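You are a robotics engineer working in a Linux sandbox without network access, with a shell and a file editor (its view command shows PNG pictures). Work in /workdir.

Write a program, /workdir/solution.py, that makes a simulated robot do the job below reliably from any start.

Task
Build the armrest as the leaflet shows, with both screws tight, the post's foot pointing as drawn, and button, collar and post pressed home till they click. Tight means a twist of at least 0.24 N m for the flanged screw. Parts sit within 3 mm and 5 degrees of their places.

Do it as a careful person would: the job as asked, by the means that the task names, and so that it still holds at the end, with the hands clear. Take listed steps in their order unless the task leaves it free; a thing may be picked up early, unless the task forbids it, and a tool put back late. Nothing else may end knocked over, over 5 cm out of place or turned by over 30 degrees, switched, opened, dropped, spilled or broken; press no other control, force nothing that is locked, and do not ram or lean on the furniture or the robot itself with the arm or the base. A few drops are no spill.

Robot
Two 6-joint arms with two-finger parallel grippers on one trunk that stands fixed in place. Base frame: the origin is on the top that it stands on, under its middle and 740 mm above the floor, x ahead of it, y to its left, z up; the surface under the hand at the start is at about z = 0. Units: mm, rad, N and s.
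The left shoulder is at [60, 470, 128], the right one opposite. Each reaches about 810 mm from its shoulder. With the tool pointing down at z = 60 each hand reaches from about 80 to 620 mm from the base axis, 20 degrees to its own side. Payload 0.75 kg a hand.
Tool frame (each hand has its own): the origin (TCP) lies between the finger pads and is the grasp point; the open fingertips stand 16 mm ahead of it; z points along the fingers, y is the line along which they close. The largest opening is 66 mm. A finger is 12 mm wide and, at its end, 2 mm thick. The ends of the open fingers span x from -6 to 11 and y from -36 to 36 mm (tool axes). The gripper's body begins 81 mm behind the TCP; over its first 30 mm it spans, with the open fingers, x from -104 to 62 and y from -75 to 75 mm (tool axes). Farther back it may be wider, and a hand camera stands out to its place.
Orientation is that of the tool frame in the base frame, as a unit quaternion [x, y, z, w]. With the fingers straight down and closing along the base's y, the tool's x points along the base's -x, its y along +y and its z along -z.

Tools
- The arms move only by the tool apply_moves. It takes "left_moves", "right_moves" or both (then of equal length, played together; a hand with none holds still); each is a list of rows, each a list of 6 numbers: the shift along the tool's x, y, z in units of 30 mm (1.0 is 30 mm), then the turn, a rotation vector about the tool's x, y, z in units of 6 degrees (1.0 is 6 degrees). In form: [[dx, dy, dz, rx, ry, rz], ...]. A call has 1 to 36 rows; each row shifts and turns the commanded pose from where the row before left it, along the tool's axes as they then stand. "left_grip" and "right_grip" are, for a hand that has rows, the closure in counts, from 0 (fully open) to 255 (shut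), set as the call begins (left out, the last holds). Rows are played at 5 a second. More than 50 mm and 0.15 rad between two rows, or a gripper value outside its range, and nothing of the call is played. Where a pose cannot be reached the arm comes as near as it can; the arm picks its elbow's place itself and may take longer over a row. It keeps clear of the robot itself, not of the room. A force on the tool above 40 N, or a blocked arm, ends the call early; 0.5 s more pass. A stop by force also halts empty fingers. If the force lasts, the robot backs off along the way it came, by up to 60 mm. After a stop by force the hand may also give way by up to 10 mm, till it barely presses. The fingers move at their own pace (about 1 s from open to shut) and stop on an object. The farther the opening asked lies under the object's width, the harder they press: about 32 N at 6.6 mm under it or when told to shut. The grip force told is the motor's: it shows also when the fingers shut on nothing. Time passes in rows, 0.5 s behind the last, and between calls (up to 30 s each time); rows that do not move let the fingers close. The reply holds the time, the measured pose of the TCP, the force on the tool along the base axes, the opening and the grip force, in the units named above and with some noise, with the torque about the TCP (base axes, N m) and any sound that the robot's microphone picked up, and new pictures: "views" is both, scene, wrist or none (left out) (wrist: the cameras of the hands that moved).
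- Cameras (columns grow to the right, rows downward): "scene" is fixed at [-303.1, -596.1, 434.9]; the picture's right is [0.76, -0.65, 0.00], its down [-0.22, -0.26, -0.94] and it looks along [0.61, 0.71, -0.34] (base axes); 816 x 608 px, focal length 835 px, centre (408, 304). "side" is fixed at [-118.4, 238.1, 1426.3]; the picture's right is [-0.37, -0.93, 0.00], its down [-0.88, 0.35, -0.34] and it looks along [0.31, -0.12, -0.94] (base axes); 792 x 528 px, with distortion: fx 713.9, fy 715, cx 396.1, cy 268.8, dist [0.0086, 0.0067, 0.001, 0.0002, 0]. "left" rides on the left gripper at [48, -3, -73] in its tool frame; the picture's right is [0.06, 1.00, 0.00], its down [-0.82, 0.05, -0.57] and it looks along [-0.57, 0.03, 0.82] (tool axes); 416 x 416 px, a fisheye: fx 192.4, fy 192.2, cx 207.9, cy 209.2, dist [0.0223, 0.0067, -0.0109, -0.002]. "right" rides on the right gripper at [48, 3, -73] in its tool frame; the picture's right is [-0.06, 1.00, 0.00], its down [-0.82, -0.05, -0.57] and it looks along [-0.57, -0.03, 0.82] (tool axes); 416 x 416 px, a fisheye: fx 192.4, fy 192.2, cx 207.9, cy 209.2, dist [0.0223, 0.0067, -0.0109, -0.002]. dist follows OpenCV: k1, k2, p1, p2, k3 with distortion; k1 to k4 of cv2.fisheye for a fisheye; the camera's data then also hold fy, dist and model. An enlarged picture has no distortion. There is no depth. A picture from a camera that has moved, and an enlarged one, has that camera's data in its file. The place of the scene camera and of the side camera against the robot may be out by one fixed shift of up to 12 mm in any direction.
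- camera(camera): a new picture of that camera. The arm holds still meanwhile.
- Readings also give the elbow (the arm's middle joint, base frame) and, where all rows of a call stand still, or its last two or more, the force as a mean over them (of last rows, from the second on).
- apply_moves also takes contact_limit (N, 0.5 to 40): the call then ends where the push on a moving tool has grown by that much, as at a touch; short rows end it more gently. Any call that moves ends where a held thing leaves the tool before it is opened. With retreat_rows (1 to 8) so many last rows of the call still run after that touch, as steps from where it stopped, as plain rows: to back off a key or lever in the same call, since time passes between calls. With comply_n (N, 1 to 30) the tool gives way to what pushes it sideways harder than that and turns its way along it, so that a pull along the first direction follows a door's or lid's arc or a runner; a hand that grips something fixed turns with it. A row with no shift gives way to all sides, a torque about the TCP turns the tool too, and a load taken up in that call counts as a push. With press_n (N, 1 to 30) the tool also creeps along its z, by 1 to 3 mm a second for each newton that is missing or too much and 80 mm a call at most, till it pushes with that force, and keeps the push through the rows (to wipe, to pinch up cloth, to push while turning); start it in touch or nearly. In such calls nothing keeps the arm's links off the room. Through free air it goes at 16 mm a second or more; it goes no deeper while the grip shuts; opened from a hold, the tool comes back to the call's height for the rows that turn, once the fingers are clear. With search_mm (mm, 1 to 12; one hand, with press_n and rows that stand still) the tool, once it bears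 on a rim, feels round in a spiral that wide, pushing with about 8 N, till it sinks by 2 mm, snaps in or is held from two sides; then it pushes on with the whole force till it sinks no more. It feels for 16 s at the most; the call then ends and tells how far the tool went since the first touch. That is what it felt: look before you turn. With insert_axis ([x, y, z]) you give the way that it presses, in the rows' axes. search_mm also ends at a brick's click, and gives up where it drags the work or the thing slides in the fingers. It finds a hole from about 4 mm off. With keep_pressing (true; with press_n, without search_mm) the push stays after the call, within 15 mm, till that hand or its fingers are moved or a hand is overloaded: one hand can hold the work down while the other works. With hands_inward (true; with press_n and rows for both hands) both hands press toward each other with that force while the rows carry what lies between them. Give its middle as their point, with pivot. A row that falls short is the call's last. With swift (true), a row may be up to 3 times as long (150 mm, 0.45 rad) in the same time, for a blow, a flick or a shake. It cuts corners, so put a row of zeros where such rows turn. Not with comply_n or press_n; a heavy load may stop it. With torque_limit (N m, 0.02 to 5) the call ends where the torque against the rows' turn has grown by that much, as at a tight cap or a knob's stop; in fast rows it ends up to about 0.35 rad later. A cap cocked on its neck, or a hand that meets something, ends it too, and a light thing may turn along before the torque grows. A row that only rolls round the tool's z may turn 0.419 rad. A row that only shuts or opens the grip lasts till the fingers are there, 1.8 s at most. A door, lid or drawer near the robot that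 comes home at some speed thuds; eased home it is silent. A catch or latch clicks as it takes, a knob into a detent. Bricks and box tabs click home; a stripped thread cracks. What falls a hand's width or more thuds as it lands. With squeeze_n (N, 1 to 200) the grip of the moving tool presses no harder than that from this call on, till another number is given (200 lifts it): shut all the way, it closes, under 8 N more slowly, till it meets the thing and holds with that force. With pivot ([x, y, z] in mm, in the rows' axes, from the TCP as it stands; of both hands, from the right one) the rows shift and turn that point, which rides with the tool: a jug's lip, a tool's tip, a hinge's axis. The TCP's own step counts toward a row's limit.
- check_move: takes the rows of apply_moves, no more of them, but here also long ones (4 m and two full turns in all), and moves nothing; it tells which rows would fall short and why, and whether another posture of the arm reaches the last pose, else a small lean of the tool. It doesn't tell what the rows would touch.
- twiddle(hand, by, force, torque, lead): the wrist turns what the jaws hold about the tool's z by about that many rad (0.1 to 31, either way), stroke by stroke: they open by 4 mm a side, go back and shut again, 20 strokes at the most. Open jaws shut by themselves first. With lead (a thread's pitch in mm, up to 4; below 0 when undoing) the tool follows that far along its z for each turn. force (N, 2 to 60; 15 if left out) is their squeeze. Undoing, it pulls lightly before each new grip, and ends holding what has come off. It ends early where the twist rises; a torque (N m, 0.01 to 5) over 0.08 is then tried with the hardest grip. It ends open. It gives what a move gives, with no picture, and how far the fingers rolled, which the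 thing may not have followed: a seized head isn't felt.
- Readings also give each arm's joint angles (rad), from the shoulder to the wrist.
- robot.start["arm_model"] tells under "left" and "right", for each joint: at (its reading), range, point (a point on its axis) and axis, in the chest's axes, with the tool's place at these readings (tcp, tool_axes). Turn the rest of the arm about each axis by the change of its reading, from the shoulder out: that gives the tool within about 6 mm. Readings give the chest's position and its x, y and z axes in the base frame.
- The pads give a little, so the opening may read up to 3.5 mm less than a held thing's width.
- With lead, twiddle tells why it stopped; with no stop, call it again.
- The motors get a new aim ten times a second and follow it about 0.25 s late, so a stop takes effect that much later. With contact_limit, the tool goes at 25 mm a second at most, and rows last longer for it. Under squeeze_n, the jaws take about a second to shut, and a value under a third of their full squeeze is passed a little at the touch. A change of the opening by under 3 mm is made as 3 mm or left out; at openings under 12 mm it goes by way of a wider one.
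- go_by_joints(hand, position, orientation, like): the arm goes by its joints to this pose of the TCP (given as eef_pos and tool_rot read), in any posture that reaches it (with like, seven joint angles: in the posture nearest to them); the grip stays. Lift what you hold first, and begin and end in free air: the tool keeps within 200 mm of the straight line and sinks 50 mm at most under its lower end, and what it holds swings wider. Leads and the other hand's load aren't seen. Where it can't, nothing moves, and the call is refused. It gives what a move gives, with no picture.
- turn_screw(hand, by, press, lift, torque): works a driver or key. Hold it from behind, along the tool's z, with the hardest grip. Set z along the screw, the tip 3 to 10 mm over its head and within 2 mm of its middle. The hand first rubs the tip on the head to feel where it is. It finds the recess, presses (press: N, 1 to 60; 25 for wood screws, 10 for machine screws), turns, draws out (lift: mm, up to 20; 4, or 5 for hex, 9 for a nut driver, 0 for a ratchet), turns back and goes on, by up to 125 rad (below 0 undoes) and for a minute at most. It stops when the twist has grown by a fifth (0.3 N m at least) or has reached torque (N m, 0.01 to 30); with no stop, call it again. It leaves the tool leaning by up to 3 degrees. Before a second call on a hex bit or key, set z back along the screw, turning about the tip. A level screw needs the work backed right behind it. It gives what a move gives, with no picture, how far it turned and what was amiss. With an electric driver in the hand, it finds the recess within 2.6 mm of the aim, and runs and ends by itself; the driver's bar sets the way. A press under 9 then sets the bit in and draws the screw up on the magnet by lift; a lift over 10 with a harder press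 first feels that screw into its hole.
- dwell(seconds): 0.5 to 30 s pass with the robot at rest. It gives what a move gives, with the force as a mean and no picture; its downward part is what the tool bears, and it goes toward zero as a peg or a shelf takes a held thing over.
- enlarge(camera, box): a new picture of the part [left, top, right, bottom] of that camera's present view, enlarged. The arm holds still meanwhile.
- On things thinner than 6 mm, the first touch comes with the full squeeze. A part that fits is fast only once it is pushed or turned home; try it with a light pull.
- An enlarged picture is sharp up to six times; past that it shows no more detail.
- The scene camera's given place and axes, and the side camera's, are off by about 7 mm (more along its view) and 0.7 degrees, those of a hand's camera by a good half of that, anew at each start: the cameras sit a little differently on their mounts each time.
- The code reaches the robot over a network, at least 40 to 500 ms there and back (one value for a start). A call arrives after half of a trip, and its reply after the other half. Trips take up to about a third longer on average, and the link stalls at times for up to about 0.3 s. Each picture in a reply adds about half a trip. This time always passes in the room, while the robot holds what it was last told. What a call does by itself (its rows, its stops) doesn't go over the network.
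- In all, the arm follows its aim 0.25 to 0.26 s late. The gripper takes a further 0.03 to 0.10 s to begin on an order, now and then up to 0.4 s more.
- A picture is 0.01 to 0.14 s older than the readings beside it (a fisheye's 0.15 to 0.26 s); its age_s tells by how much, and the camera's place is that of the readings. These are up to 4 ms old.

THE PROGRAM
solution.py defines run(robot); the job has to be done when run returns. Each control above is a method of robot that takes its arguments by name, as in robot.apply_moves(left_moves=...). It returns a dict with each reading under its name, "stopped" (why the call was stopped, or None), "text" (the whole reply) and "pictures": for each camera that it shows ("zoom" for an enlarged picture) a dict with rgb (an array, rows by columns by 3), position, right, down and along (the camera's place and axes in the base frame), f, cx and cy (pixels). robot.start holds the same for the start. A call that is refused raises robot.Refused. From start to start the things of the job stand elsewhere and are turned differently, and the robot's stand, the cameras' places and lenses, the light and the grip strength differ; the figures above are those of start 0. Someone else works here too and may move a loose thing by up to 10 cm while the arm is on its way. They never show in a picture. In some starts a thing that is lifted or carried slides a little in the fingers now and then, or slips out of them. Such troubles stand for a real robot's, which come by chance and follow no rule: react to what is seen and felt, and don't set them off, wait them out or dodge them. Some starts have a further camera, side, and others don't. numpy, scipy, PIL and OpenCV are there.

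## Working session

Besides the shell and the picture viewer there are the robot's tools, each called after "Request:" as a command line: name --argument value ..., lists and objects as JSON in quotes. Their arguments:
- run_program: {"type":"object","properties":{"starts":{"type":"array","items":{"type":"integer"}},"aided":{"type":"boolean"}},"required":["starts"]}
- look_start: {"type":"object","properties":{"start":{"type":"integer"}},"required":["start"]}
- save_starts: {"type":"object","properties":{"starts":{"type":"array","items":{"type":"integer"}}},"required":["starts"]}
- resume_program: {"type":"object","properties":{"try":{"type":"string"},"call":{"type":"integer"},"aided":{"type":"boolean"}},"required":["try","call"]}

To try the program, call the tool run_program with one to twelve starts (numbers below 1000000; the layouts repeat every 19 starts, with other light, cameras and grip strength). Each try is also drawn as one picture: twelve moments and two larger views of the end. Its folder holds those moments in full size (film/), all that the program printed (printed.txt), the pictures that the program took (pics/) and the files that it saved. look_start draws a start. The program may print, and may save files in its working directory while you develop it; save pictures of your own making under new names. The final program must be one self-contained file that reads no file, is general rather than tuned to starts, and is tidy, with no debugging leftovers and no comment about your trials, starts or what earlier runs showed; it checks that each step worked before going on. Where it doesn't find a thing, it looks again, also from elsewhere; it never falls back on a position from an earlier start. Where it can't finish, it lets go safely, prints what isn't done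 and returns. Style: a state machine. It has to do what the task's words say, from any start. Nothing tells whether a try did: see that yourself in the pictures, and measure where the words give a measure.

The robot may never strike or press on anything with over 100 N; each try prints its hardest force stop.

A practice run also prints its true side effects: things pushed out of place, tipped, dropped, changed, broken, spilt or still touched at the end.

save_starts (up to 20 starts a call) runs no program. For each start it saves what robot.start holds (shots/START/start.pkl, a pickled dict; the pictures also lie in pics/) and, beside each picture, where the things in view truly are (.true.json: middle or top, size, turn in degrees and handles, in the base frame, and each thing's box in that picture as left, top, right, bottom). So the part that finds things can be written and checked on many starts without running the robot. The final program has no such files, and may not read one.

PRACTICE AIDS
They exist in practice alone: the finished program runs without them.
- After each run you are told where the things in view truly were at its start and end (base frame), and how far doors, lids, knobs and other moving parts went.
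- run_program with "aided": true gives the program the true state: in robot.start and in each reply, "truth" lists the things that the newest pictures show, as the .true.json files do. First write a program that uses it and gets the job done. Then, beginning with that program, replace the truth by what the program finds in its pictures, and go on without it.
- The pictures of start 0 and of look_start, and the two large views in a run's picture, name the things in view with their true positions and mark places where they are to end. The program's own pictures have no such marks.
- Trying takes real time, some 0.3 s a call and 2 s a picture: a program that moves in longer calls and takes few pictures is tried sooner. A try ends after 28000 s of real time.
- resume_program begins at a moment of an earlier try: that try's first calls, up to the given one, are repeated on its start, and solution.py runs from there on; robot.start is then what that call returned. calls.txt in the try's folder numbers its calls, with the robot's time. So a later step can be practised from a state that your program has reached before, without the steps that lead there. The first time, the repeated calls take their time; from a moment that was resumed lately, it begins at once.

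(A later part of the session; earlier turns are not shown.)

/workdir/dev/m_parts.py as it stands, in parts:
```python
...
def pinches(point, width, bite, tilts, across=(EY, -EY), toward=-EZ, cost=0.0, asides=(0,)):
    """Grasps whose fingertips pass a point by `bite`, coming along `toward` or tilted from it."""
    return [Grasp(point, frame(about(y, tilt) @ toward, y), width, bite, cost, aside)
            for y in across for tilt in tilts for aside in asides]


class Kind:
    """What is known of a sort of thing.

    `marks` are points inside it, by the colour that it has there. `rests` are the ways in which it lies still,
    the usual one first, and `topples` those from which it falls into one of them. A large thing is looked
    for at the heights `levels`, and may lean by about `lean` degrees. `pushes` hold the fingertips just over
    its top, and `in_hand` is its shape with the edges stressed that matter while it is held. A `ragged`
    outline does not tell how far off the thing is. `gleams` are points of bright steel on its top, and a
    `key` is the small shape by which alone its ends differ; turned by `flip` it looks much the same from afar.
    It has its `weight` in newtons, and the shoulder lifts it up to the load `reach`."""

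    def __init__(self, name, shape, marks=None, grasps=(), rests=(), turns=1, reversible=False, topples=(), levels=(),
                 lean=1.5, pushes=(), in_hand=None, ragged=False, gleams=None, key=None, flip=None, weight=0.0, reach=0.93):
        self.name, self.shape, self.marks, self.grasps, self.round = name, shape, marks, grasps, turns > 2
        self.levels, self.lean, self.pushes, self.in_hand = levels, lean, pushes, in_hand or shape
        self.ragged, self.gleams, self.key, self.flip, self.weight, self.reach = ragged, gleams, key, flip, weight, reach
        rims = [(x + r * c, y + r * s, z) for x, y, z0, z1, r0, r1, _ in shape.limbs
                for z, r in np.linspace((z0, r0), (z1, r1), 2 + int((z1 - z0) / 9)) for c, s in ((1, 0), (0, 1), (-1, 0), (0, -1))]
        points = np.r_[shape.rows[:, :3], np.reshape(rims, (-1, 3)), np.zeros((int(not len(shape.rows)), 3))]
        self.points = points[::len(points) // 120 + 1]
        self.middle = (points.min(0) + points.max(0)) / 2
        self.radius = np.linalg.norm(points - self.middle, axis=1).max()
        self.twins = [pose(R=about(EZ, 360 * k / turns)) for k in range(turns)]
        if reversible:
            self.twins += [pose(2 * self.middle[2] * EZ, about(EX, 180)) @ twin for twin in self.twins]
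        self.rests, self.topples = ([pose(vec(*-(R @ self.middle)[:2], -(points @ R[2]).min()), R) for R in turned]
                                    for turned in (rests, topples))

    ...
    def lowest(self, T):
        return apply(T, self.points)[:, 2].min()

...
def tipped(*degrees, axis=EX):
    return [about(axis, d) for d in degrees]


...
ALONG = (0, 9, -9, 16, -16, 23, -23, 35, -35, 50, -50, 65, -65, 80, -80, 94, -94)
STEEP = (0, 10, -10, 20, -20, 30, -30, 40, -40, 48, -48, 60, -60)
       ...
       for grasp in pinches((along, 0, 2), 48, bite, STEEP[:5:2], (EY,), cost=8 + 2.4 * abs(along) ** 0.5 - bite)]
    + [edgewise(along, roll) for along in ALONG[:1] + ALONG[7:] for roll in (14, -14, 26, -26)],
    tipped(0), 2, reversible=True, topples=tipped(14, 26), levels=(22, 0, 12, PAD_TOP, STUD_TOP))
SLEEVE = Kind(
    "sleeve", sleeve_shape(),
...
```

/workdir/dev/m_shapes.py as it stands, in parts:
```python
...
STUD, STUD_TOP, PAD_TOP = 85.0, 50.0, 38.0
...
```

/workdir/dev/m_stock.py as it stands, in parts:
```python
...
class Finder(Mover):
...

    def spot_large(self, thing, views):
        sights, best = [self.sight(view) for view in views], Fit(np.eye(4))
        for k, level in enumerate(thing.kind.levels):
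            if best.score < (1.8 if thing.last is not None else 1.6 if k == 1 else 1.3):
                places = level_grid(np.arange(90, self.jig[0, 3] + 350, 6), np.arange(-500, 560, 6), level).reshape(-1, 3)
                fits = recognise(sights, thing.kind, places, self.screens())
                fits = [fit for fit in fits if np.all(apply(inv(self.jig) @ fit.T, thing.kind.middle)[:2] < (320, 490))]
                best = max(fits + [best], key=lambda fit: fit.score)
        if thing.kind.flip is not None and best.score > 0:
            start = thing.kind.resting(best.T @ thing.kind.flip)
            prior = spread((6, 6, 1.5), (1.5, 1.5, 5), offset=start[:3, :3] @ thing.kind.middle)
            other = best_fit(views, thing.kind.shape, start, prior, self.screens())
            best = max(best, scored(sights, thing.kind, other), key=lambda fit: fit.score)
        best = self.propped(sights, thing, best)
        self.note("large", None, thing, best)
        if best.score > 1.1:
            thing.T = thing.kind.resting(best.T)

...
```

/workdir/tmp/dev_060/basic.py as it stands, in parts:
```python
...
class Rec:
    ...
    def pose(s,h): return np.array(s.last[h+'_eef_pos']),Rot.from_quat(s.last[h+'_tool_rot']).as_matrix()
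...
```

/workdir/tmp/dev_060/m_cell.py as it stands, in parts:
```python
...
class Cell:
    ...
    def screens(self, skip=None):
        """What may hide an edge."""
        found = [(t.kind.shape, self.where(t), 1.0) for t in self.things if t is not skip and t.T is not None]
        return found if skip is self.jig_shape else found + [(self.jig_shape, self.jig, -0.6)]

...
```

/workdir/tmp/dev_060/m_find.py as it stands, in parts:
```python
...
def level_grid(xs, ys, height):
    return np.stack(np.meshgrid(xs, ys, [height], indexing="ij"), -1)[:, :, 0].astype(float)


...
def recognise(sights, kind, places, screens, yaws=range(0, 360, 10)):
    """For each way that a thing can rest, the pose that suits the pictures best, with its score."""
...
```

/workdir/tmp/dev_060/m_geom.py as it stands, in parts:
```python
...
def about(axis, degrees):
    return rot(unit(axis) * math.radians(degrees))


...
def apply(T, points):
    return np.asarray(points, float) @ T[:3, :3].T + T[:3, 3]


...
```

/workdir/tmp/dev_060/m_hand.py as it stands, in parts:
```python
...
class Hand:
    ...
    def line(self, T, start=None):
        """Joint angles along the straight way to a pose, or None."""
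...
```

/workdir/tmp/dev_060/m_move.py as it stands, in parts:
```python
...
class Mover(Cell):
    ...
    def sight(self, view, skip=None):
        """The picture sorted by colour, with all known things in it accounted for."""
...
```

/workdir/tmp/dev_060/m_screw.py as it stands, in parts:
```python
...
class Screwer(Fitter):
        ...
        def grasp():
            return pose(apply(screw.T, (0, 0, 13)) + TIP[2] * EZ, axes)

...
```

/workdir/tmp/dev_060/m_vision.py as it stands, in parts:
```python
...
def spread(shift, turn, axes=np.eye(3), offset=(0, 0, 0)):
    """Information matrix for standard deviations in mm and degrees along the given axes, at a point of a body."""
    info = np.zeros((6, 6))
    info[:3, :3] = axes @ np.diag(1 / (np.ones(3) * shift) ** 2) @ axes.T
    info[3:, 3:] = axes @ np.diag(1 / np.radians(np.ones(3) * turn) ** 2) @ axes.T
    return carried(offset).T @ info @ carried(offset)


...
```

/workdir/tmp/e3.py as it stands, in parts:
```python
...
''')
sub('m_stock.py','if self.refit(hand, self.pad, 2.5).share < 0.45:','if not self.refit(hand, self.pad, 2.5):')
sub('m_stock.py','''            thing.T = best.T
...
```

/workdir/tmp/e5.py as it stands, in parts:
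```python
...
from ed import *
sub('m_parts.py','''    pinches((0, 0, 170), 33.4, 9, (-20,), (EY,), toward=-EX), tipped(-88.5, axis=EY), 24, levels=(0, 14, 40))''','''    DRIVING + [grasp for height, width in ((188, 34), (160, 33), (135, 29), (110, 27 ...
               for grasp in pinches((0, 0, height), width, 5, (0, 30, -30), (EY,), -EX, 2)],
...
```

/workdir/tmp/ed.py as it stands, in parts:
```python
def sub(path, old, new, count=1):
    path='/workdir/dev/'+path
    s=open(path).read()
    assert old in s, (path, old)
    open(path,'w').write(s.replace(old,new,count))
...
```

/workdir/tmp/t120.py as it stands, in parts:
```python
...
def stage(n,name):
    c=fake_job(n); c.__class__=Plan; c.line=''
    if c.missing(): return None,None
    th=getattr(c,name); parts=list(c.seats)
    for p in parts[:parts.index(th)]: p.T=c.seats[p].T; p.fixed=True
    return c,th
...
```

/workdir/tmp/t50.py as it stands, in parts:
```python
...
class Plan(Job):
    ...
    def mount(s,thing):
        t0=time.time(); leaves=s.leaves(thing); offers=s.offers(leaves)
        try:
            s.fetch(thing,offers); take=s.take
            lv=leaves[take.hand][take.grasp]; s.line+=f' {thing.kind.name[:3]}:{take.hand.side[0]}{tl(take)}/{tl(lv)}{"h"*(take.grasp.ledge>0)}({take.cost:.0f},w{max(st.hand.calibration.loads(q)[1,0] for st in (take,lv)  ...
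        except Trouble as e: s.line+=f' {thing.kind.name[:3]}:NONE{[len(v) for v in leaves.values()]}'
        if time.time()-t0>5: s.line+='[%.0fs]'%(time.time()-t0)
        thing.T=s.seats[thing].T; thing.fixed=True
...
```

```bash
cd /workdir; cat dev/m_find.py; cat dev/m_job.py; cat dev/drop.py; cat tmp/t50.py; cat tmp/t122.py
```

```text
from m_cell import *


# ---------------------------------------------------------------------------
# Finding things by their colours and outlines
# ---------------------------------------------------------------------------
def tints(view):
    """Per pixel, on a log scale: red against blue, green against both, and brightness."""
    red, green, blue = np.log(view.smooth + 8).transpose(2, 0, 1)
    return np.dstack([red - blue, green - (red + blue) / 2, (red + green + blue) / 3])


def level_grid(xs, ys, height):
    return np.stack(np.meshgrid(xs, ys, [height], indexing="ij"), -1)[:, :, 0].astype(float)


def find_jig(view, shape):
    """The jig as one picture shows it, found by the blue pad in its cradle."""
    grid = level_grid(np.arange(100, 600, 4), np.arange(-350, 400, 4), PAD_TOP - 3)
    pixels = view.project(grid)
    tint, shown = sample(tints(view), pixels), view.shows(pixels)
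    if shown.sum() < 500:
        return Fit(np.eye(4))
    bench = np.percentile(tint[shown], 60, axis=0)
    warm, bright = tint[..., 0] - bench[0], tint[..., 2] - bench[2]
    votes = np.float32(shown * (1.0 * (warm < -0.62) * (bright > -0.7) - 0.5 * (warm > -0.2)))
    offsets, best = level_grid(np.arange(-140, 141, 4), np.arange(-140, 141, 4), 0), (0.0, None)
    for yaw in range(-30, 31, 3):
        inside = np.all(np.abs(offsets @ about(EZ, yaw)) < (43, 118, 1), -1)
        score = cv2.filter2D(votes, -1, np.float32(inside / inside.sum()), borderType=cv2.BORDER_CONSTANT)
        if score.max() > best[0]:
            best = (score.max(), pose(grid.reshape(-1, 3)[score.argmax()] * (1, 1, 0), about(EZ, yaw)))
    if best[0] < 0.2:
        return Fit(np.eye(4))
    fits = []
    for turn in (-4, 0, 4):
        start = best[1] @ pose(R=about(EZ, turn))
        start = search_shape(view, shape, start, 20, turns=range(-4, 5, 2))[1]
        fits.append(fit_shape([view], shape, start, spread(15, 2), reach=(6, 4, 3, 2)))
    return max(fits, key=lambda fit: fit.share - 0.3 * fit.rms)


def ramp(values, low, high):
    return np.clip((values - low) / (high - low), 0, 1).astype(np.float32)


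class Sight:
    """A hand's picture at half size, sorted by colour against the bench round about."""

    def __init__(self, view):
        self.view, self.eye = view, view.T[:3, 3]
        self.rays = view.rays(np.stack(np.meshgrid(np.arange(0, view.width, 2), np.arange(0, view.height, 2)), -1))
        self.valid = view.valid[::2, ::2] > 0
        self.floor = self.eye + self.rays * (self.eye[2] / np.maximum(-self.rays[..., 2:], 1e-3))
        self.depth = np.full(self.valid.shape, np.inf)      # how far off the nearest known thing is
        self.claimed = np.zeros_like(self.valid)            # where a known part's colour is to be expected
        self.maps = {}

    def sort(self, low, high):
        """Works out the colours, given the corners of the bench."""
        self.within = np.all((self.floor[..., :2] > low) & (self.floor[..., :2] < high), -1)
        tint, bench = tints(self.view)[::2, ::2], self.valid & self.within & np.isinf(self.depth)
        bench = bench if bench.sum() > 200 else np.ones_like(bench)
        usual = np.percentile(tint[bench], 60, axis=0)
        plain = np.float32(bench & np.all(np.abs(tint - usual) < (0.17, 0.06, 0.45), -1))[..., None]
        blurred = cv2.GaussianBlur(np.dstack([tint * plain, plain]), (0, 0), 14)
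        warm, green, bright = (tint - (blurred[..., :3] + 0.02 * usual) / (blurred[..., 3:] + 0.02)).transpose(2, 0, 1)
        grey = ramp(-warm, 0.08, 0.19) * ramp(warm + 0.1 * bright, -0.72, -0.58) * ramp(-green, -0.2, -0.12)
        dark = np.maximum(ramp(-bright, 0.7, 0.95) * ramp(-warm, -0.3, -0.15), grey * ramp(-bright, 0.15, 0.4))
        self.maps = {"grey": grey, "dark": np.maximum(dark, 0.4 * grey), "black": np.maximum(dark, 0.7 * grey),
                     "pale": grey * ramp(bright, -0.65, -0.35) * self.within, "white": grey * ramp(bright, 0.0, 0.2),
                     "orange": ramp(warm, 0.32, 0.48) * ramp(-green, -0.19, -0.13),
                     "yellow": ramp(warm, 0.05, 0.2) * ramp(green, 0.11, 0.19)}
        self.maps["coiled"] = np.maximum(grey, ramp(self.stripes(np.ascontiguousarray(tint[..., 2])), 0.27, 0.55))
        self.maps["bench"] = 1 - np.max([grey, dark, ramp(np.abs(warm), 0.35, 0.5), ramp(np.abs(green), 0.11, 0.19)], 0)

    def stripes(self, bright):
        """The contrast of stripes as fine as a spring's coils. A plain edge has none."""
        far = np.median(np.linalg.norm(self.floor - self.eye, axis=2))
        brush = cv2.getStructuringElement(cv2.MORPH_ELLIPSE, (max(3, int(2.2 * self.view.f / far) | 1),) * 2)
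        return cv2.morphologyEx(bright, cv2.MORPH_CLOSE, brush) - cv2.morphologyEx(bright, cv2.MORPH_OPEN, brush)

    def distances(self, shape, T, grow=0.0):
        """How far off the shape is at each pixel."""
        eye, rays = apply(inv(T), self.eye), self.rays @ T[:3, :3]
        middle, radius = shape.ball()
        near = rays @ (middle - eye) > math.sqrt(max((middle - eye) @ (middle - eye) - (radius + grow) ** 2, 0))
        near |= np.linalg.norm(middle - eye) < radius + grow
        found = np.full(near.shape, np.inf)
        found[near] = shape.entry(eye, rays[near], grow)
        return found

    def explain(self, shape, T, claim=None):
        """Takes in a known thing; its colour counts for nothing else, or only that of `claim`."""
        self.depth = np.minimum(self.depth, self.distances(shape, T, -1.0))
        self.claimed |= np.isfinite(self.distances(claim or shape, T, 3.0))

    def patches(self):
        """The middles and areas of the patches on the bench that nothing known explains."""
        far = np.linalg.norm(self.floor - self.eye, axis=2)
        strange = (1 - self.maps["bench"]) * (self.valid & self.within & ~self.claimed & (far < 560))
        labels, count = ndimage.label(strange > 0.3, np.ones((3, 3)))
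        found = []
        for k in range(1, count + 1):
            chosen = labels == k
            area = (strange[chosen] * (2 * far[chosen] / self.view.f) ** 2).sum()
            middle = np.average(self.floor[chosen], 0, strange[chosen])
            found.append((middle + (self.eye - middle) * 10 / self.eye[2], area))
        return [(middle, area) for middle, area in found if area > 30]

    def read(self, colour, points):
        """How much of a colour there is at each point, and how much that reading counts."""
        pixels = self.view.project(points)
        col, row = np.clip(np.rint(pixels / 2), 0, len(self.valid) - 1).astype(int).T
        far = np.linalg.norm(points - self.eye, axis=1)
        weight = self.view.shows(pixels, 0) * (far < self.depth[row, col] + 6) * np.minimum(1, (350 / far) ** 2)
        return self.maps[colour][row, col], weight * np.where(self.claimed[row, col], 0.15, 1)

    def overlap(self, kind, T):
        """Pixels of the part's colour that it covers, pixels that it covers, and pixels of its colour beside it."""
        colour = np.max([self.maps[name] for name in kind.marks], 0) * (self.valid & ~self.claimed)
        distances = self.distances(kind.shape, T)
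        covered = np.isfinite(distances) & (distances < self.depth + 6) & self.valid & ~self.claimed
        beside = np.isfinite(self.distances(kind.shape, T, 9)) & ~covered
        return vec(colour[covered].sum(), covered.sum(), colour[beside].sum())


def agreement(sights, kind, T):
    """How well a thing's outline and the patch of its colour agree, from 0 to 1."""
    hit, covered, beside = sum(sight.overlap(kind, T) for sight in sights)
    return hit / (covered + beside + 5)


def likeness(sights, marks, axes, origins):
    """How well a thing's marks have their colours, for one set of axes at many places."""
    total, count = 0.0, 0
    for colour, points in marks.items():
        spots = (origins[:, None] + points @ axes.T).reshape(-1, 3)
        value, weight = np.array([sight.read(colour, spots) for sight in sights]).transpose(1, 0, 2)
        total += (((value * weight).sum(0) + 0.04) / (weight.sum(0) + 0.1)).reshape(len(origins), -1).sum(1)
        count += len(points)
    return total / count


def propose(sights, kind, rest, places, yaws):
    """The likeliest poses of a thing that rests in this way on one of these places."""
    colour, points = next(iter(kind.marks.items()))
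    anchor, few = points[0], {name: marks[1::3] for name, marks in kind.marks.items()}
    places = places + apply(rest, anchor)[2] * EZ
    places = places[np.argsort(-likeness(sights, {colour: np.zeros((1, 3))}, np.eye(3), places))[:1500]]
    found = []
    for yaw in [0] if kind.round and abs(rest[2, 2]) > 0.99 else yaws:
        R = about(EZ, yaw) @ rest[:3, :3]
        origins = places - R @ anchor
        origins = origins[np.argsort(-likeness(sights, few, R, origins))[:150]]
        scores = likeness(sights, kind.marks, R, origins)
        top = origins[scores.argmax()]
        alike = (scores > scores.max() - 0.02) & (np.linalg.norm((origins - top) * (1, 1, 50), axis=1) < 0.3 * kind.radius + 3)
        found.append((scores.max(), pose(origins[alike].mean(0), R)))
    kept = []
    for score, T in sorted(found, key=lambda option: -option[0]):
        if score > 0.35 and all(apart(T @ twin, other)[1] > 18 for other in kept for twin in kind.twins[:1 if kind.round else 4]):
            kept.append(T)
    return kept[:6]


def scored(sights, kind, fit):
    """The fit with its score, up to 2: the share of its edges that were found, and how its colour agrees."""
    fit.score = fit.share * min(1, fit.count / 40) + agreement(sights, kind, fit.T)
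    return fit


def recognise(sights, kind, places, screens, yaws=range(0, 360, 10)):
    """For each way that a thing can rest, the pose that suits the pictures best, with its score."""
    views, fits = [sight.view for sight in sights], []
    prior = spread((8, 8, 2 * kind.lean - 1.5), (kind.lean, kind.lean, 10))
    for rest in kind.rests:
        options = [(agreement(sights, kind, T), T) for T in propose(sights, kind, rest, places, yaws)]
        options = [T for value, T in sorted(options, key=lambda option: -option[0])[:3] if value > 0.2]
        tried = [fit_shape(views, kind.shape, T, prior, screens, (9, 6, 4, 2.5)) for T in options]
        fits.append(max((scored(sights, kind, fit) for fit in tried), key=lambda fit: fit.score, default=Fit(rest)))
    return fits


def footings(shape, T, middle, half, step):
    """Places round a point where a small part could rest: on the bench, or on top of a fixed shape."""
    span = np.arange(-half, half + 1, step)
    grid = level_grid(middle[0] + span, middle[1] + span, 0)
    eye = middle + 1e5 * EZ
    rays = (grid.reshape(-1, 3) - eye) @ T[:3, :3]
    tops = np.maximum(eye[2] * (1 - shape.entry(apply(inv(T), eye), rays, 0)), 0).round().reshape(grid.shape[:2])
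    size = int(20 / step) | 1
    return np.concatenate([grid[ndimage.maximum_filter(tops == top, size)] + top * EZ for top in np.unique(tops)])
from m_screw import *


# ---------------------------------------------------------------------------
# The job as a state machine
# ---------------------------------------------------------------------------
class State(enum.Enum):
    SURVEY = "finding the parts"
    ARRANGE = "laying the parts within reach"
    PLATE = "laying the plate over the studs"
    SLEEVE = "setting the sleeve over the studs"
    INSERT = "setting the screws in"
    RUN_DOWN = "running the screws down"
    TIGHTEN = "tightening the screws"
    STOW = "putting the screwdriver back"
    SPRING = "setting the spring in"
    BUTTON = "pressing the button home"
    COLLAR = "pressing the collar home"
    POST = "pressing the post home"
    CLEAR = "taking the hands clear"
    DONE = "done"


class Job(Screwer):
    TRIES = 12      # troubles in one state before the job is given up

    def __init__(self, robot):
        super().__init__(robot)
        self.state = State.SURVEY
        self.troubles = collections.Counter()

    def run(self):
        with contextlib.suppress(Overdue):
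            while self.state is not State.DONE and self.troubles[self.state] < self.TRIES:
                self.step()
        if self.state is State.DONE:
            print("The armrest is built.")
            return
        self.deadline = self.clock + 300
        if self.jig is not None:
            with contextlib.suppress(Trouble, Overdue):
                self.recover()
                self.do_clear()
        states = list(State)
        print("Not done:", "; ".join(state.value for state in states[states.index(self.state):-1]))

    def step(self):
        try:
            self.attempt = None
            self.state = getattr(self, "do_" + self.state.name.lower())()
            self.note("state", None, self.state.name)
        except Trouble as trouble:
            print(f"{self.state.value}: {trouble}")
            self.troubles[self.state] += 1
            if self.attempt:
                self.attempt.hand.mishaps[self.attempt.grasp] += 1.5
            self.recover()

    def recover(self):
        """Frees both hands and sets down what they still hold."""
        for hand in self.hands if self.jig is not None else ():
            for attempt in range(4):
                try:
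                    self.free(hand, anywhere=attempt == 3)
                    break
                except Trouble as trouble:
                    print(f"freeing the {hand.side} hand: {trouble}")

    def free(self, hand, anywhere):
        hand.relax()
        if self.still_holds(hand) and hand.held.fixed:
            self.release(hand, hand.opening + 9)
        elif not hand.held and (hand.opening < 15 or hand.squeeze > 8):
            hand.pause(opening=max(15, hand.opening + 10))
        self.retreat(hand)
        if hand.held and anywhere:
            self.let_go(hand)
        elif hand.held:
            self.put_back(hand)

    # -- the states; each returns the next one ---------------------------------
    def do_survey(self):
        pictures = self.robot.start["pictures"]
        if self.troubles[self.state]:
            for hand in self.hands:
                hand.move(hand.T @ pose((10, 0, -12), about(EZ, 12)))
            pictures = {name: self.call("camera", camera=name)["pictures"][name] for name in pictures}
        self.search(self.find_fixtures(pictures))
        return State.ARRANGE

    def do_arrange(self):
        if self.troubles[self.state] < 2:
            if self.missing():
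                self.move_aside(self.post)
            self.pair_screws()
            for thing in list(self.seats)[2:]:
                self.keep_in_reach(thing)
        return State.PLATE

    def pair_screws(self):
        """The screws are alike, so each is meant for the stud on its own side."""
        right, left = self.screws
        if not any(screw.T is None or self.near_seat(screw) for screw in self.screws) and right.middle[1] > left.middle[1]:
            right.T, left.T = left.T, right.T

    def do_plate(self):
        self.find_studs()
        self.mount(self.plate)
        return State.SLEEVE

    def do_sleeve(self):
        self.find_studs()
        self.mount(self.sleeve)
        return State.INSERT

    def do_insert(self):
        self.pair_screws()
        for screw in self.screws:
            self.mount(screw)
        return State.RUN_DOWN

    def do_run_down(self):
        if not all(screw.fixed for screw in self.screws):
            return State.INSERT
        for screw in self.screws:
            if screw.T[2, 3] > self.SEATED + 1.5:
                self.run_down(screw)
        if self.troubles[self.state] < 4 and any(screw.T[2, 3] > self.SEATED + 2.5 for screw in self.screws):
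            raise Trouble("a screw is not down yet")
        return State.TIGHTEN

    def do_tighten(self):
        hand = self.fetch(self.driver, {self.hands[1]: dict.fromkeys(DRIVING, 0)})
        for screw in self.screws:
            if screw not in self.tight:
                self.tighten(hand, screw)
        return State.STOW

    def do_stow(self):
        hand = self.hands[1]
        if hand.held:
            self.put_back(hand)
        self.search()
        if self.driver.T is not None and self.stowed():
            return State.SPRING
        self.troubles[State.STOW] += 1
        self.fetch(self.driver, {hand: dict.fromkeys(DRIVER.grasps, 0)})
        return State.STOW

    def stowed(self):
        off = math.dist(self.driver.middle, apply(self.home, DRIVER.middle))
        return off < 35 and angle(self.driver.T[:3, 2], self.home[:3, 2]) < 18

    def do_spring(self):
        self.mount(self.spring)
        return State.BUTTON

    def do_button(self):
        self.mount(self.button)
        return State.COLLAR

    def do_collar(self):
        self.mount(self.collar)
        self.collar.T = COLLAR.nearest(self.collar.T, self.sleeve.T)
        return State.POST

    def do_post(self):
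        self.mount(self.post)
        return State.CLEAR

    def do_clear(self):
        for hand in self.hands:
            self.park(hand)
        return State.DONE


def run(robot):
    Job(robot).run()
"""practice only: lets go of large parts in mid carry, to exercise the recovery"""
import aid
from aid import *
class DropJob(DevJob):
    TRIES=4
    drops=None; skip=True; span=(0.05,1.0)
    def drive(s,hand,goal,opening=None):
        name=hand.held.kind.name if hand.held else None
        if not s.drops.get(name): return super().drive(hand,goal,opening)
        s.drops[name]-=1
        path=Planner(s,hand).route(goal,hand.opening); k=int(np.clip(s.rng.uniform(*s.span)*len(path),1,len(path)-1))
        hand.take_aim(); hand.glide(path[:k],28)
        s.note('DROP',hand,name,k,len(path),apply(s.where(hand.held),hand.held.kind.middle))
        hand.glide(path[k:k+5],28,opening=min(66,hand.opening+9),free=False)
        hand.pause(); hand.held.T=s.where(hand.held); hand.held.lose(); hand.held=None
        raise Stopped('test drop')
    def do_sleeve(s):
        super().do_sleeve()
        return State.COLLAR if s.skip else State.INSERT
def go(robot,drops,limit,until=None):
    aid.REAL_LIMIT=limit
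    j=DropJob(Rec(robot)); j.drops=dict(drops); j.until=until
    j.rng=np.random.default_rng(int(np.asarray(robot.start['pictures']['left']['rgb']).sum())%100000); j.run()
import sys; sys.path.insert(0,'/workdir/dev')
from fake import *
class Plan(Job):
    def note(s,*a): pass
    def find_studs(s): pass
    def search(s,*a): pass
    def pick(s,thing,take): s.take=take; return True
    def shift(s,thing,p):
        p=p[1:]
        s.line+=f' <{thing.kind.name[:3]} {p[0].hand.side[0]}{tl(p[0])}/{tl(p[1])} z{p[0].grasp.point[2]:.0f} to {fmt(apply(p[1].place,thing.kind.middle)[:2].round())} tilt {angle(p[1].place[:3,2],EZ):.0f}>'
        thing.T=p[1].place; s.shifts=getattr(s,'shifts',0)+1
        if thing.kind is PLATE: thing.T=pose(thing.middle*(1,1,0),about(EZ,heading(thing.T[:3,0])))
        if thing.kind is SCREW and 100>angle(thing.T[:3,2],EZ)>70: thing.T=pose(thing.middle*(1,1,0),about(EZ,heading(thing.T[:3,2])+90))@SCREW.rests[1]
    def mount(s,thing):
        t0=time.time(); leaves=s.leaves(thing); offers=s.offers(leaves)
        try:
            s.fetch(thing,offers); take=s.take
            lv=leaves[take.hand][take.grasp]; s.line+=f' {thing.kind.name[:3]}:{take.hand.side[0]}{tl(take)}/{tl(lv)}{"h"*(take.grasp.ledge>0)}({take.cost:.0f},w{max(st.hand.calibration.loads(q)[1,0] for st in (take,lv) for q in (st.q,st.lifted))*100:.0f})'
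        except Trouble as e: s.line+=f' {thing.kind.name[:3]}:NONE{[len(v) for v in leaves.values()]}'
        if time.time()-t0>5: s.line+='[%.0fs]'%(time.time()-t0)
        thing.T=s.seats[thing].T; thing.fixed=True
tl=lambda st:'%.0f'%angle(st.T[:3,2],-EZ)
def dry(c,name,driver=True):
    c.__class__=Plan; c.line=name
    if c.missing(): print(name,'missing',[t.kind.name for t in c.missing()]); return
    t0=time.time()
    try: c.do_arrange()
    except Trouble as e: c.line+=f' ARR:{e}'
    c.line+=' A[%.0fs]'%(time.time()-t0)
    for f in (c.do_plate,c.do_sleeve,c.do_insert): f()
    if driver:
        h=c.hands[1]; take=c.best_take(c.driver,c.driver.T,{h:dict.fromkeys(DRIVING,0)}); c.line+=' drv:'+('%.0f'%take.cost if take else 'NONE')
    for f in (c.do_spring,c.do_button,c.do_collar,c.do_post): f()
    print(c.line,flush=True)
if __name__=='__main__':
    for n in (range(int(sys.argv[1]),19,2) if len(sys.argv)==2 else map(int,sys.argv[2:])): dry(fake_job(n),f'{n:2d}')
from t120 import *
cases=[(6,(-7.5,168.6,13.5),0,30),(6,(-7.5,168.6,13.5),0,30),(13,(-8.5,154.6,16),1,-36),(7,(-9,164.5,13),0,29),(9,(11.8,165,19),-11,4),(11,(-2,163.2,20),-6,5),(8,(0,172,15),2,34),(0,(-10,167,13),0,29),(15,(-10,160,15),0,-33)]
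for n,mid,yaw,roll in cases[int(sys.argv[1])::2]:
    c,th=stage(n,'plate'); R=about(EZ,yaw)@about(EX,roll); th.T=c.jig@pose(vec(*mid)-R@PLATE.middle,R)
    c.line=f'{n} {mid} {roll} low {PLATE.lowest(th.T):.1f}'
    sh=c.shift
    def shift(thing,p):
        c.line+=f' (along {p[1].grasp.point[0]} w{p[1].grasp.width:.1f} d{thing.daring} open {p[1].opening})'; sh(thing,p)
    c.shift=shift
    c.mount(th); print(c.line[:260],c.take.grasp.point if hasattr(c,'take') else '',flush=True)
```

```bash
cd /workdir/tmp; nproc; sed 's#/workdir/dev#/workdir/tmp/dev_057#' t50.py > t50_057.py; grep -n "workdir" dev_057/fake.py ../dev/fake.py; (time timeout 280 python t50.py 0 16 0 2) 2>&1 | cut -c1-420 & (time timeout 280 python t50_057.py 0 16 0 2) 2>&1 | sed 's/^/057: /' | cut -c1-420; wait
```

```text
2
dev_057/fake.py:7:        s.start=pickle.load(open(f'/workdir/shots/{n}/start.pkl','rb')); seen={}
dev_057/fake.py:8:        for f in glob.glob(f'/workdir/shots/{n}/pics/*.true.json'):
dev_057/fake.py:19:            fs=[f for f in glob.glob('/workdir/tmp/big_*.pkl') if int(f.split('start')[-1][:-4])%19==n%19]
dev_057/fake.py:21:                M=pickle.load(open('/workdir/runs/'+fs[0].split('big_')[1][:-4]+'/survey.pkl','rb'))['M']
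../dev/fake.py:7:        s.start=pickle.load(open(f'/workdir/shots/{n}/start.pkl','rb')); seen={}
../dev/fake.py:8:        for f in glob.glob(f'/workdir/shots/{n}/pics/*.true.json'):
../dev/fake.py:19:            fs=[f for f in glob.glob('/workdir/tmp/big_*.pkl') if int(f.split('start')[-1][:-4])%19==n%19]
../dev/fake.py:21:                M=pickle.load(open('/workdir/runs/'+fs[0].split('big_')[1][:-4]+'/survey.pkl','rb'))['M']
057: 16 <pos l33/60 z45 to [470.0 375.0] tilt 180> A[22s] pla:l0/0(2,w76) sle:l10/10(0,w71) scr:r20/20(3,w84) scr:l10/10(2,w74) drv:1 spr:r10/10(2,w74) but:r10/10(1,w82) col:r20/20(5,w78) <pos l73/19 z95 to [455.0 405.0] tilt 88> pos:l16/73(13,w67)
057:  0 A[9s] pla:l0/0(2,w76) sle:l0/0(1,w74) scr:r0/0(2,w73) scr:l10/10(2,w81) drv:1 spr:r20/20(5,w85) but:r10/10(1,w74) col:r20/20(3,w78) pos:r16/73(16,w78)
057:  2 A[11s] pla:l10/10(4,w83) sle:l20/20(2,w79) scr:r0/0(12,w72)[5s] scr:l10/10(2,w82) drv:1 spr:r10/10(2,w72) but:r10/10(1,w72) col:r20/20(2,w76) <pos r15/19 z95 to [500.0 -420.0] tilt 88> pos:r16/73(13,w65)
057: 
057: real	1m17.027s
057: user	1m15.652s
057: sys	0m0.197s
16 <pos l33/60 z45 to [470.0 375.0] tilt 180> A[23s] pla:l0/0(2,w76) sle:l10/10(0,w71) scr:r20/20(3,w84) scr:l10/10(2,w74) drv:1 spr:r10/10(2,w74) but:r10/10(1,w82) col:r20/20(5,w78) <pos l73/19 z95 to [455.0 405.0] tilt 88> pos:l16/73(13,w67)
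 0 A[9s] pla:l0/0(2,w76) sle:l0/0(1,w74) scr:r0/0(2,w73) scr:l10/10(2,w81) drv:1 spr:r20/20(5,w85) but:r10/10(1,w74) col:r20/20(3,w78) pos:r16/73(16,w78)
 2 A[12s] pla:l10/10(4,w83) sle:l20/20(2,w79) scr:r0/0(12,w72)[5s] scr:l10/10(2,w82) drv:1 spr:r10/10(2,w72) but:r10/10(1,w72) col:r20/20(2,w76) <pos r15/19 z95 to [500.0 -420.0] tilt 88> pos:r16/73(13,w65)

real	1m21.880s
user	1m20.707s
sys	0m0.175s
```

```bash
cd /workdir/tmp; cp -r ../dev dev_062; grep -n "recognise(" ../dev/m_*.py; cat > e1.py <<'EOF'
from ed import *
sub('m_parts.py','''    the usual one first, and `topples` those from which it falls into one of them. A large thing is looked
    for at the heights `levels`, and may lean by about `lean` degrees. `pushes` hold the fingertips just over
    its top, and `in_hand` is its shape with the edges stressed that matter while it is held. A `ragged`
    outline does not tell how far off the thing is. `gleams` are points of bright steel on its top, and a
    `key` is the small shape by which alone its ends differ; turned by `flip` it looks much the same from afar.
    It has its `weight` in newtons, and the shoulder lifts it up to the load `reach`."""

    def __init__(self, name, shape, marks=None, grasps=(), rests=(), turns=1, reversible=False, topples=(), levels=(),
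                 lean=1.5, pushes=(), in_hand=None, ragged=False, gleams=None, key=None, flip=None, weight=0.0, reach=0.93):''',
'''    the usual one first, `topples` those from which it falls into one of them, and `perches` those in which it
    can end up against something. A large thing is looked for at the heights `levels`, and may lean by about
    `lean` degrees. `pushes` hold the fingertips just over its top, and `in_hand` is its shape with the edges
    stressed that matter while it is held. A `ragged` outline does not tell how far off the thing is. `gleams`
    are points of bright steel on its top, and a `key` is the small shape by which alone its ends differ; turned
    by `flip` it looks much the same from afar. It has its `weight` in newtons, and the shoulder lifts it up to
    the load `reach`."""

    def __init__(self, name, shape, marks=None, grasps=(), rests=(), turns=1, reversible=False, topples=(), perches=(), levels=(),
                 lean=1.5, pushes=(), in_hand=None, ragged=False, gleams=None, key=None, flip=None, weight=0.0, reach=0.93):''')
sub('m_parts.py','''        self.rests, self.topples = ([pose(vec(*-(R @ self.middle)[:2], -(points @ R[2]).min()), R) for R in turned]
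                                    for turned in (rests, topples))''',
'''        self.rests, self.topples, self.perches = ([pose(vec(*-(R @ self.middle)[:2], -(points @ R[2]).min()), R) for R in turned]
                                                  for turned in (rests, topples, perches))''')
sub('m_parts.py','''for roll in (14, -14, 26, -26)],
    tipped(0), 2, reversible=True, topples=tipped(14, 26), levels=(22, 0, 12, PAD_TOP, STUD_TOP))''',
'''for roll in (14, -14, 26, -26)]
    + [grasp for along in ALONG[:1] + ALONG[7:13] for grasp in pinches((along, 15, 2), 4, 4, STEEP[:5:2], (EZ,), -EY, 8 + abs(along) / 8)],
    tipped(0), 2, reversible=True, topples=tipped(14, 26, 62), perches=tipped(88, 62, 32), levels=(22, 0, 12, PAD_TOP, STUD_TOP))''')
sub('m_find.py','''def recognise(sights, kind, places, screens, yaws=range(0, 360, 10)):
    """For each way that a thing can rest, the pose that suits the pictures best, with its score."""
    views, fits = [sight.view for sight in sights], []
    prior = spread((8, 8, 2 * kind.lean - 1.5), (kind.lean, kind.lean, 10))
    for rest in kind.rests:
''','''def recognise(sights, kind, places, screens, yaws=range(0, 360, 10), perched=False):
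    """For each way that a thing can rest, or else perch, the pose that suits the pictures best, with its score."""
    views, fits, lean = [sight.view for sight in sights], [], 8 if perched else kind.lean
    prior = spread((8, 8, 3 if perched else 2 * lean - 1.5), (lean, lean, 10))
    for rest in kind.perches if perched else kind.rests:
''')
sub('m_stock.py','''        for k, level in enumerate(thing.kind.levels):
            if best.score < (1.8 if thing.last is not None else 1.6 if k == 1 else 1.3):
                places = level_grid(np.arange(90, self.jig[0, 3] + 350, 6), np.arange(-500, 560, 6), level).reshape(-1, 3)
                fits = recognise(sights, thing.kind, places, self.screens())
                fits = [fit for fit in fits if np.all(apply(inv(self.jig) @ fit.T, thing.kind.middle)[:2] < (320, 490))]
                best = max(fits + [best], key=lambda fit: fit.score)
''','''        for k, level in enumerate(thing.kind.levels):
            if best.score < (1.8 if thing.last is not None else 1.6 if k == 1 else 1.3):
                best = max(fits_at(level) + [best], key=lambda fit: fit.score)
        if thing.last is not None and best.score < 1.6:
            best = max([fit for fit in fits_at(0, True) if fit.score > best.score + 0.12] or [best], key=lambda fit: fit.score)
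''')
sub('m_stock.py','''    def spot_large(self, thing, views):
''','''    def spot_large(self, thing, views):
        def fits_at(level, perched=False):
            places = level_grid(np.arange(90, self.jig[0, 3] + 350, 6), np.arange(-500, 560, 6), level).reshape(-1, 3)
            fits = recognise(sights, thing.kind, places, self.screens(), perched=perched)
            return [fit for fit in fits if np.all(apply(inv(self.jig) @ fit.T, thing.kind.middle)[:2] < (320, 490))]

''')
EOF
python e1.py; cat t118.py; ls ../runs | tail -12; ls ../runs/062*2 | head -20; sed -n 1,100p ../dev/aid.py
```

```text
../dev/m_find.py:173:def recognise(sights, kind, places, screens, yaws=range(0, 360, 10)):
../dev/m_stock.py:76:                fits = recognise(sights, thing.kind, places, self.screens())
../dev/m_stock.py:136:                fits = recognise(sights[-1:], kind, places, self.screens(), range(0, 360, 15))
from t114 import *
import time
ln=None
for run in sys.argv[1:]:
    for r in loadfits(run+'/'):
        if r['kind'] in('sleeve','plate','post') and r['by'] in('confirm','inspect') and r['fit'][1]<0.78 and r['n']!=ln and r['truth']:
            ln=r['n']; c,h,th=cell_for(run,r); t0=time.time(); th.last=np.zeros(3)
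            S=[c.sight(v,th) for v in (h.views[-1:] if r['by']=='inspect' else h.views)]
            f0=Fit(r['fit'][0],None,r['fit'][1],r['fit'][2]); f=c.propped(S,th,f0); t=r['truth'][0]
            print(run,r['n'],r['kind'],r['by'],'was %.2f/%.2f'%(f0.share,f0.score),'kept' if f is f0 else 'NEW %.2f/%.2f'%(f.share,f.score),'tilt %.0f'%angle(f.T[:3,2],EZ),'true',t['tilt'],'err',fmt(apply(f.T,th.kind.middle)-apply(r['shift0'],t['centre'])),'%.1fs'%(time.time()-t0),flush=True)
061_start6
061_start7
062_start13
062_start14
062_start15
062_start16
062_start2
062_start3
062_start6
062_start7
062_start8
062_start9
calls.txt
ck_56.pkl
film
film.png
fits.pkl
log.txt
n005_examine.jpg
n006_examine.jpg
n007_examine.jpg
n008_examine.jpg
n009_examine.jpg
n010_examine.jpg
n011_refit.jpg
n012_inspect.jpg
n013_refit.jpg
n016_inspect.jpg
n021_refit.jpg
n026_refit.jpg
pics
printed.txt
from m_job import *
import pickle, os, sys, copy, time, traceback
from util import overlay, tile
np.set_printoptions(linewidth=200,suppress=True,precision=1)
DEG=vec(1,1,1,57.3,57.3,57.3)
NAMES={'backing plate':PLATE,'arm sleeve':SLEEVE,'button spring':SPRING,'flanged screw':SCREW,'height button':BUTTON,'guide collar':COLLAR,'arm post':POST,'cross screwdriver':DRIVER,'arm pad':PAD}
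KINDS={k.name:k for k in (PAD,PLATE,SLEEVE,SCREW,SPRING,BUTTON,COLLAR,POST,DRIVER,LEAFLET,STAND)}
class Rec:
    """dev wrapper: counts calls, remembers truth"""
    def __init__(s,robot,n=0):
        s.r=robot; s.Refused=robot.Refused; s.start=robot.start; s.n=n; s.time=robot.start.get('time_s',0); s.last=robot.start; s.truth=robot.start.get('truth',[]); s.out=open('log.txt','w',buffering=1); s.trace=open('trace.txt','w',buffering=1); s.fits=open('fits.pkl','wb')
    def __getattr__(s,name):
        def f(**k):
            if time.time()-T0>REAL_LIMIT: raise RuntimeError('real time is up')
            r=getattr(s.r,name)(**k); s.n+=1
            for cam,p in r.get('pictures',{}).items(): p['file']='%03d_%s'%(s.n,cam)
            if 'time_s' in r: s.time=r['time_s']; s.last=r
            if r.get('truth') and r.get('pictures'): s.truth=(r['truth']+s.truth)[:60]
            if r.get('stopped') or 'heard' in r:
                print(f'  [{s.n} {name}]',r.get('stopped'),r.get('heard'),file=s.out)
            return r
        return f
def fmt(x):
    if isinstance(x,(float,np.floating)): return '%.2f'%x
    if isinstance(x,np.ndarray): return '['+' '.join('%.1f'%v if np.abs(x).max()>2 else '%.2f'%v for v in x)+']'
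    return str(x)
_send,_view=Hand.send,View.__init__
def traced(h,aims,opening=None,free=True,**o):
    a0,q0=h.aim.copy(),h.q.copy(); m=lambda x:' '.join('%4.0f'%(1e3*v) for v in x)
    try: return _send(h,aims,opening,free,**o)
    finally:
        r=h.cell.robot; pt=h.hold[:3,3] if h.held else TIP
        if hasattr(r,'trace'): print('%d %s %2d %-10s da %s |dq %s |a-q %s |ld %s |'%(r.n,h.side[0],len(aims),sys._getframe(2).f_code.co_name[:10],m(h.aim-a0),m(h.q-q0),m(h.aim-h.q),m(h.band(h.q)[0])),fmt(apply(h.T,pt)),fmt(h.force),'%.2f'%h.torque[2],h.opening,file=r.trace)
def viewed(v,picture):
    _view(v,picture); v.file=picture.get('file')
Hand.send,View.__init__=traced,viewed
class DevJob(Job):
    shots=0; shift0=None; until=None
    def true_of(s,kind,p):
        ts=[t for t in s.robot.truth if NAMES.get(t['name']) is kind]
        if s.shift0 is None:
            pad=[t for t in s.robot.start.get('truth',[]) if t['name']=='arm pad']
            if not pad or s.jig is None: return ''
            s.shift0=s.jig@pose(-vec(*pad[0]['centre'])*(1,1,0))
        if not ts: return ''
        if kind is SCREW: ts=[t for t in ts if np.linalg.norm(apply(s.shift0,t['centre'])-p)<40] or ts
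        t=ts[0]; e=p-apply(s.shift0,t['centre'])
        return 'ERR %s yaw %d tilt %d z %s'%(fmt(e),t['yaw'],t['tilt'],t['foot_top_z'][0])
    def note(s,tag,hand=None,*a):
        try: s.note1(tag,hand,*a)
        except Exception: traceback.print_exc(file=s.robot.out)
        if tag=='state':
            s.checkpoint(a[0])
            if a[0]==s.until: s.state=State.DONE
    def note1(s,tag,hand,*a):
        head=f'{s.robot.n} {s.robot.time:.0f}s {tag} {hand.side[0] if hand else ""}'; out=s.robot.out
        if a and isinstance(a[-1],Fit):
            thing,f=a; s.shots+=1; was=s.where(thing); p=apply(f.T,thing.kind.middle)
            print(head,thing.kind.name,'sh %.2f n %d sc %.2f'%(f.share,f.count,f.score),'moved',fmt(np.r_[p-apply(was,thing.kind.middle),gap(f.T,was)[3:]*57.3]) if was is not None else '','p',fmt(p),'tilt %.0f'%angle(f.T[:3,2],EZ),s.true_of(thing.kind,p),f'#{s.shots}',file=out)
            if hand:
                V=sorted(hand.views,key=lambda v:v.f)
                items=[(thing.kind.shape,f.T)]+[(sh,T) for sh,T,g in s.screens(thing)]
                tile([overlay(v,items) for v in V],len(V),f'n{s.shots:03d}_{tag}.jpg')
        elif tag=='examine':
            s.shots+=1; best=a[3]
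            print(head,fmt(a[0]),fmt(a[1]),' '.join('%s%d:%.2f'%(x[0][:3],x[1],x[2]) for x in a[2]),*[s.true_of(k,apply(T,k.middle)) for k,T in best],f'#{s.shots}',file=out)
            tile([overlay(v,[(k.shape,T) for k,T in best]) for v in hand.views],2,f'n{s.shots:03d}_{tag}.jpg')
        else: print(head,*[fmt(x) for x in a],file=out)
    def match(s,hand,thing,start,prior,*a,**k):
        fit=super().match(hand,thing,start,prior,*a,**k)
        pack=lambda v:(v.file,v.T,np.packbits(v.valid))
        s.true_of(thing.kind,start[:3,3])
        pickle.dump(dict(n=s.robot.n,by=sys._getframe(1).f_code.co_name,kind=thing.kind.name,start=start,prior=prior,a=a,k=k,views=[pack(v) for v in hand.views],T=hand.T,mount=hand.mount,
            things=[(t.kind.name,s.where(t)) for t in s.things if t is not thing and t.T is not None],jig=s.jig,fit=(fit.T,fit.share,fit.count),shift0=s.shift0,
            truth=[t for t in s.robot.truth if NAMES.get(t['name']) is thing.kind][:2]),s.robot.fits); s.robot.fits.flush()
        return fit
    def run(s):
        try: super().run()
        except Exception:
            traceback.print_exc(file=s.robot.out); print('CRASH',traceback.format_exc().strip().split('\n')[-1][:200])
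    def recover(s):
        print(s.robot.n,'TROUBLE',s.state.name,traceback.format_exc().strip().split('\n')[-1],[l.split(' in ')[-1] for l in traceback.format_exc().split('\n') if ' in ' in l and 'File' in l],file=s.robot.out)
        super().recover()
    def checkpoint(s,tag=''):
        r=s.robot; s.robot=None; views=[h.views for h in s.hands]
        for h in s.hands: h.views=[]
        pickle.dump(s,open(f'ck_{r.n}.pkl','wb')); s.robot=r
        for h,v in zip(s.hands,views): h.views=v
        print('checkpoint',r.n,tag,'real %.0f cpu %.0f'%(time.time()-T0,time.process_time()),file=r.out)
T0=time.time()
REAL_LIMIT=2500
def restore(robot,path):
    c=pickle.load(open(path,'rb')); c.robot=Rec(robot,int(path.split('_')[-1][:-4]))
    c.jig_shape,c.wall_shape,c.jig_spots=jig_shape(),wall_shape(),jig_spots_shape(); c.until=None
    for t in c.things: t.kind=KINDS[t.kind.name]; t.__dict__.setdefault('daring',0)
    c.__dict__.setdefault('home',None); c.__dict__.setdefault('clock',0); c.__dict__.setdefault('deadline',2800)
    for h in c.hands:
        if h.source and h.held: h.source.grasp=min(h.held.kind.grasps,key=lambda g:np.abs(g.tool-h.source.grasp.tool).sum())
    return c
def driver_pose(t): return pose((*t['centre'][:2],15.5),about(EZ,t['yaw']))@pose((100.5,0,0),about(EY,-90))
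```

```bash
cd /workdir/tmp; cat > t123.py <<'EOF'
from t120 import *
cases=[(2,(-7.5,160,24),0,90),(8,(0,150,24),2,88),(13,(-8.5,165,22),1,62),(6,(-7.5,168.6,22),0,-65)]
for n,mid,yaw,roll in cases[int(sys.argv[1])::2]:
    c,th=stage(n,'plate'); R=about(EZ,yaw)@about(EX,roll); th.T=c.jig@pose(vec(*mid)-R@PLATE.middle,R)
    c.line=f'{n} {mid} {roll} low {PLATE.lowest(th.T):.1f}'
    sh=c.shift
    def shift(thing,p):
        c.line+=f' (along {p[1].grasp.point[0]} w{p[1].grasp.width:.1f} d{thing.daring} open {p[1].opening})'; sh(thing,p)
    c.shift=shift
    c.mount(th); print(c.line[:260],c.take.grasp.point if hasattr(c,'take') else '',flush=True)
EOF
timeout 200 python t123.py 0 & timeout 200 python t123.py 1; wait
```

```text
8 (0, 150, 24) 88 low -0.1 (along 0.0 w4.0 d0 open 18) <pla l2/28 z2 to [140.0 210.0] tilt 62> pla:l10/10(41,w82) [-9.  0.  2.]
2 (-7.5, 160, 24) 90 low -0.0 (along 0.0 w4.0 d0 open 18) <pla l0/28 z2 to [155.0 165.0] tilt 62> pla:l10/10(41,w82) [-9.  0.  2.]
6 (-7.5, 168.6, 22) -65 low -0.6 (along 0.0 w4.0 d0 open 18) <pla l25/28 z2 to [155.0 165.0] tilt 62> pla:l10/10(41,w82)[6s] [-9.  0.  2.]
13 (-8.5, 165, 22) 62 low -0.1 (along 0.0 w4.0 d0 open 18) <pla l28/28 z2 to [500.0 405.0] tilt 62> pla:l10/10(41,w82)[7s] [-9.  0.  2.]
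```

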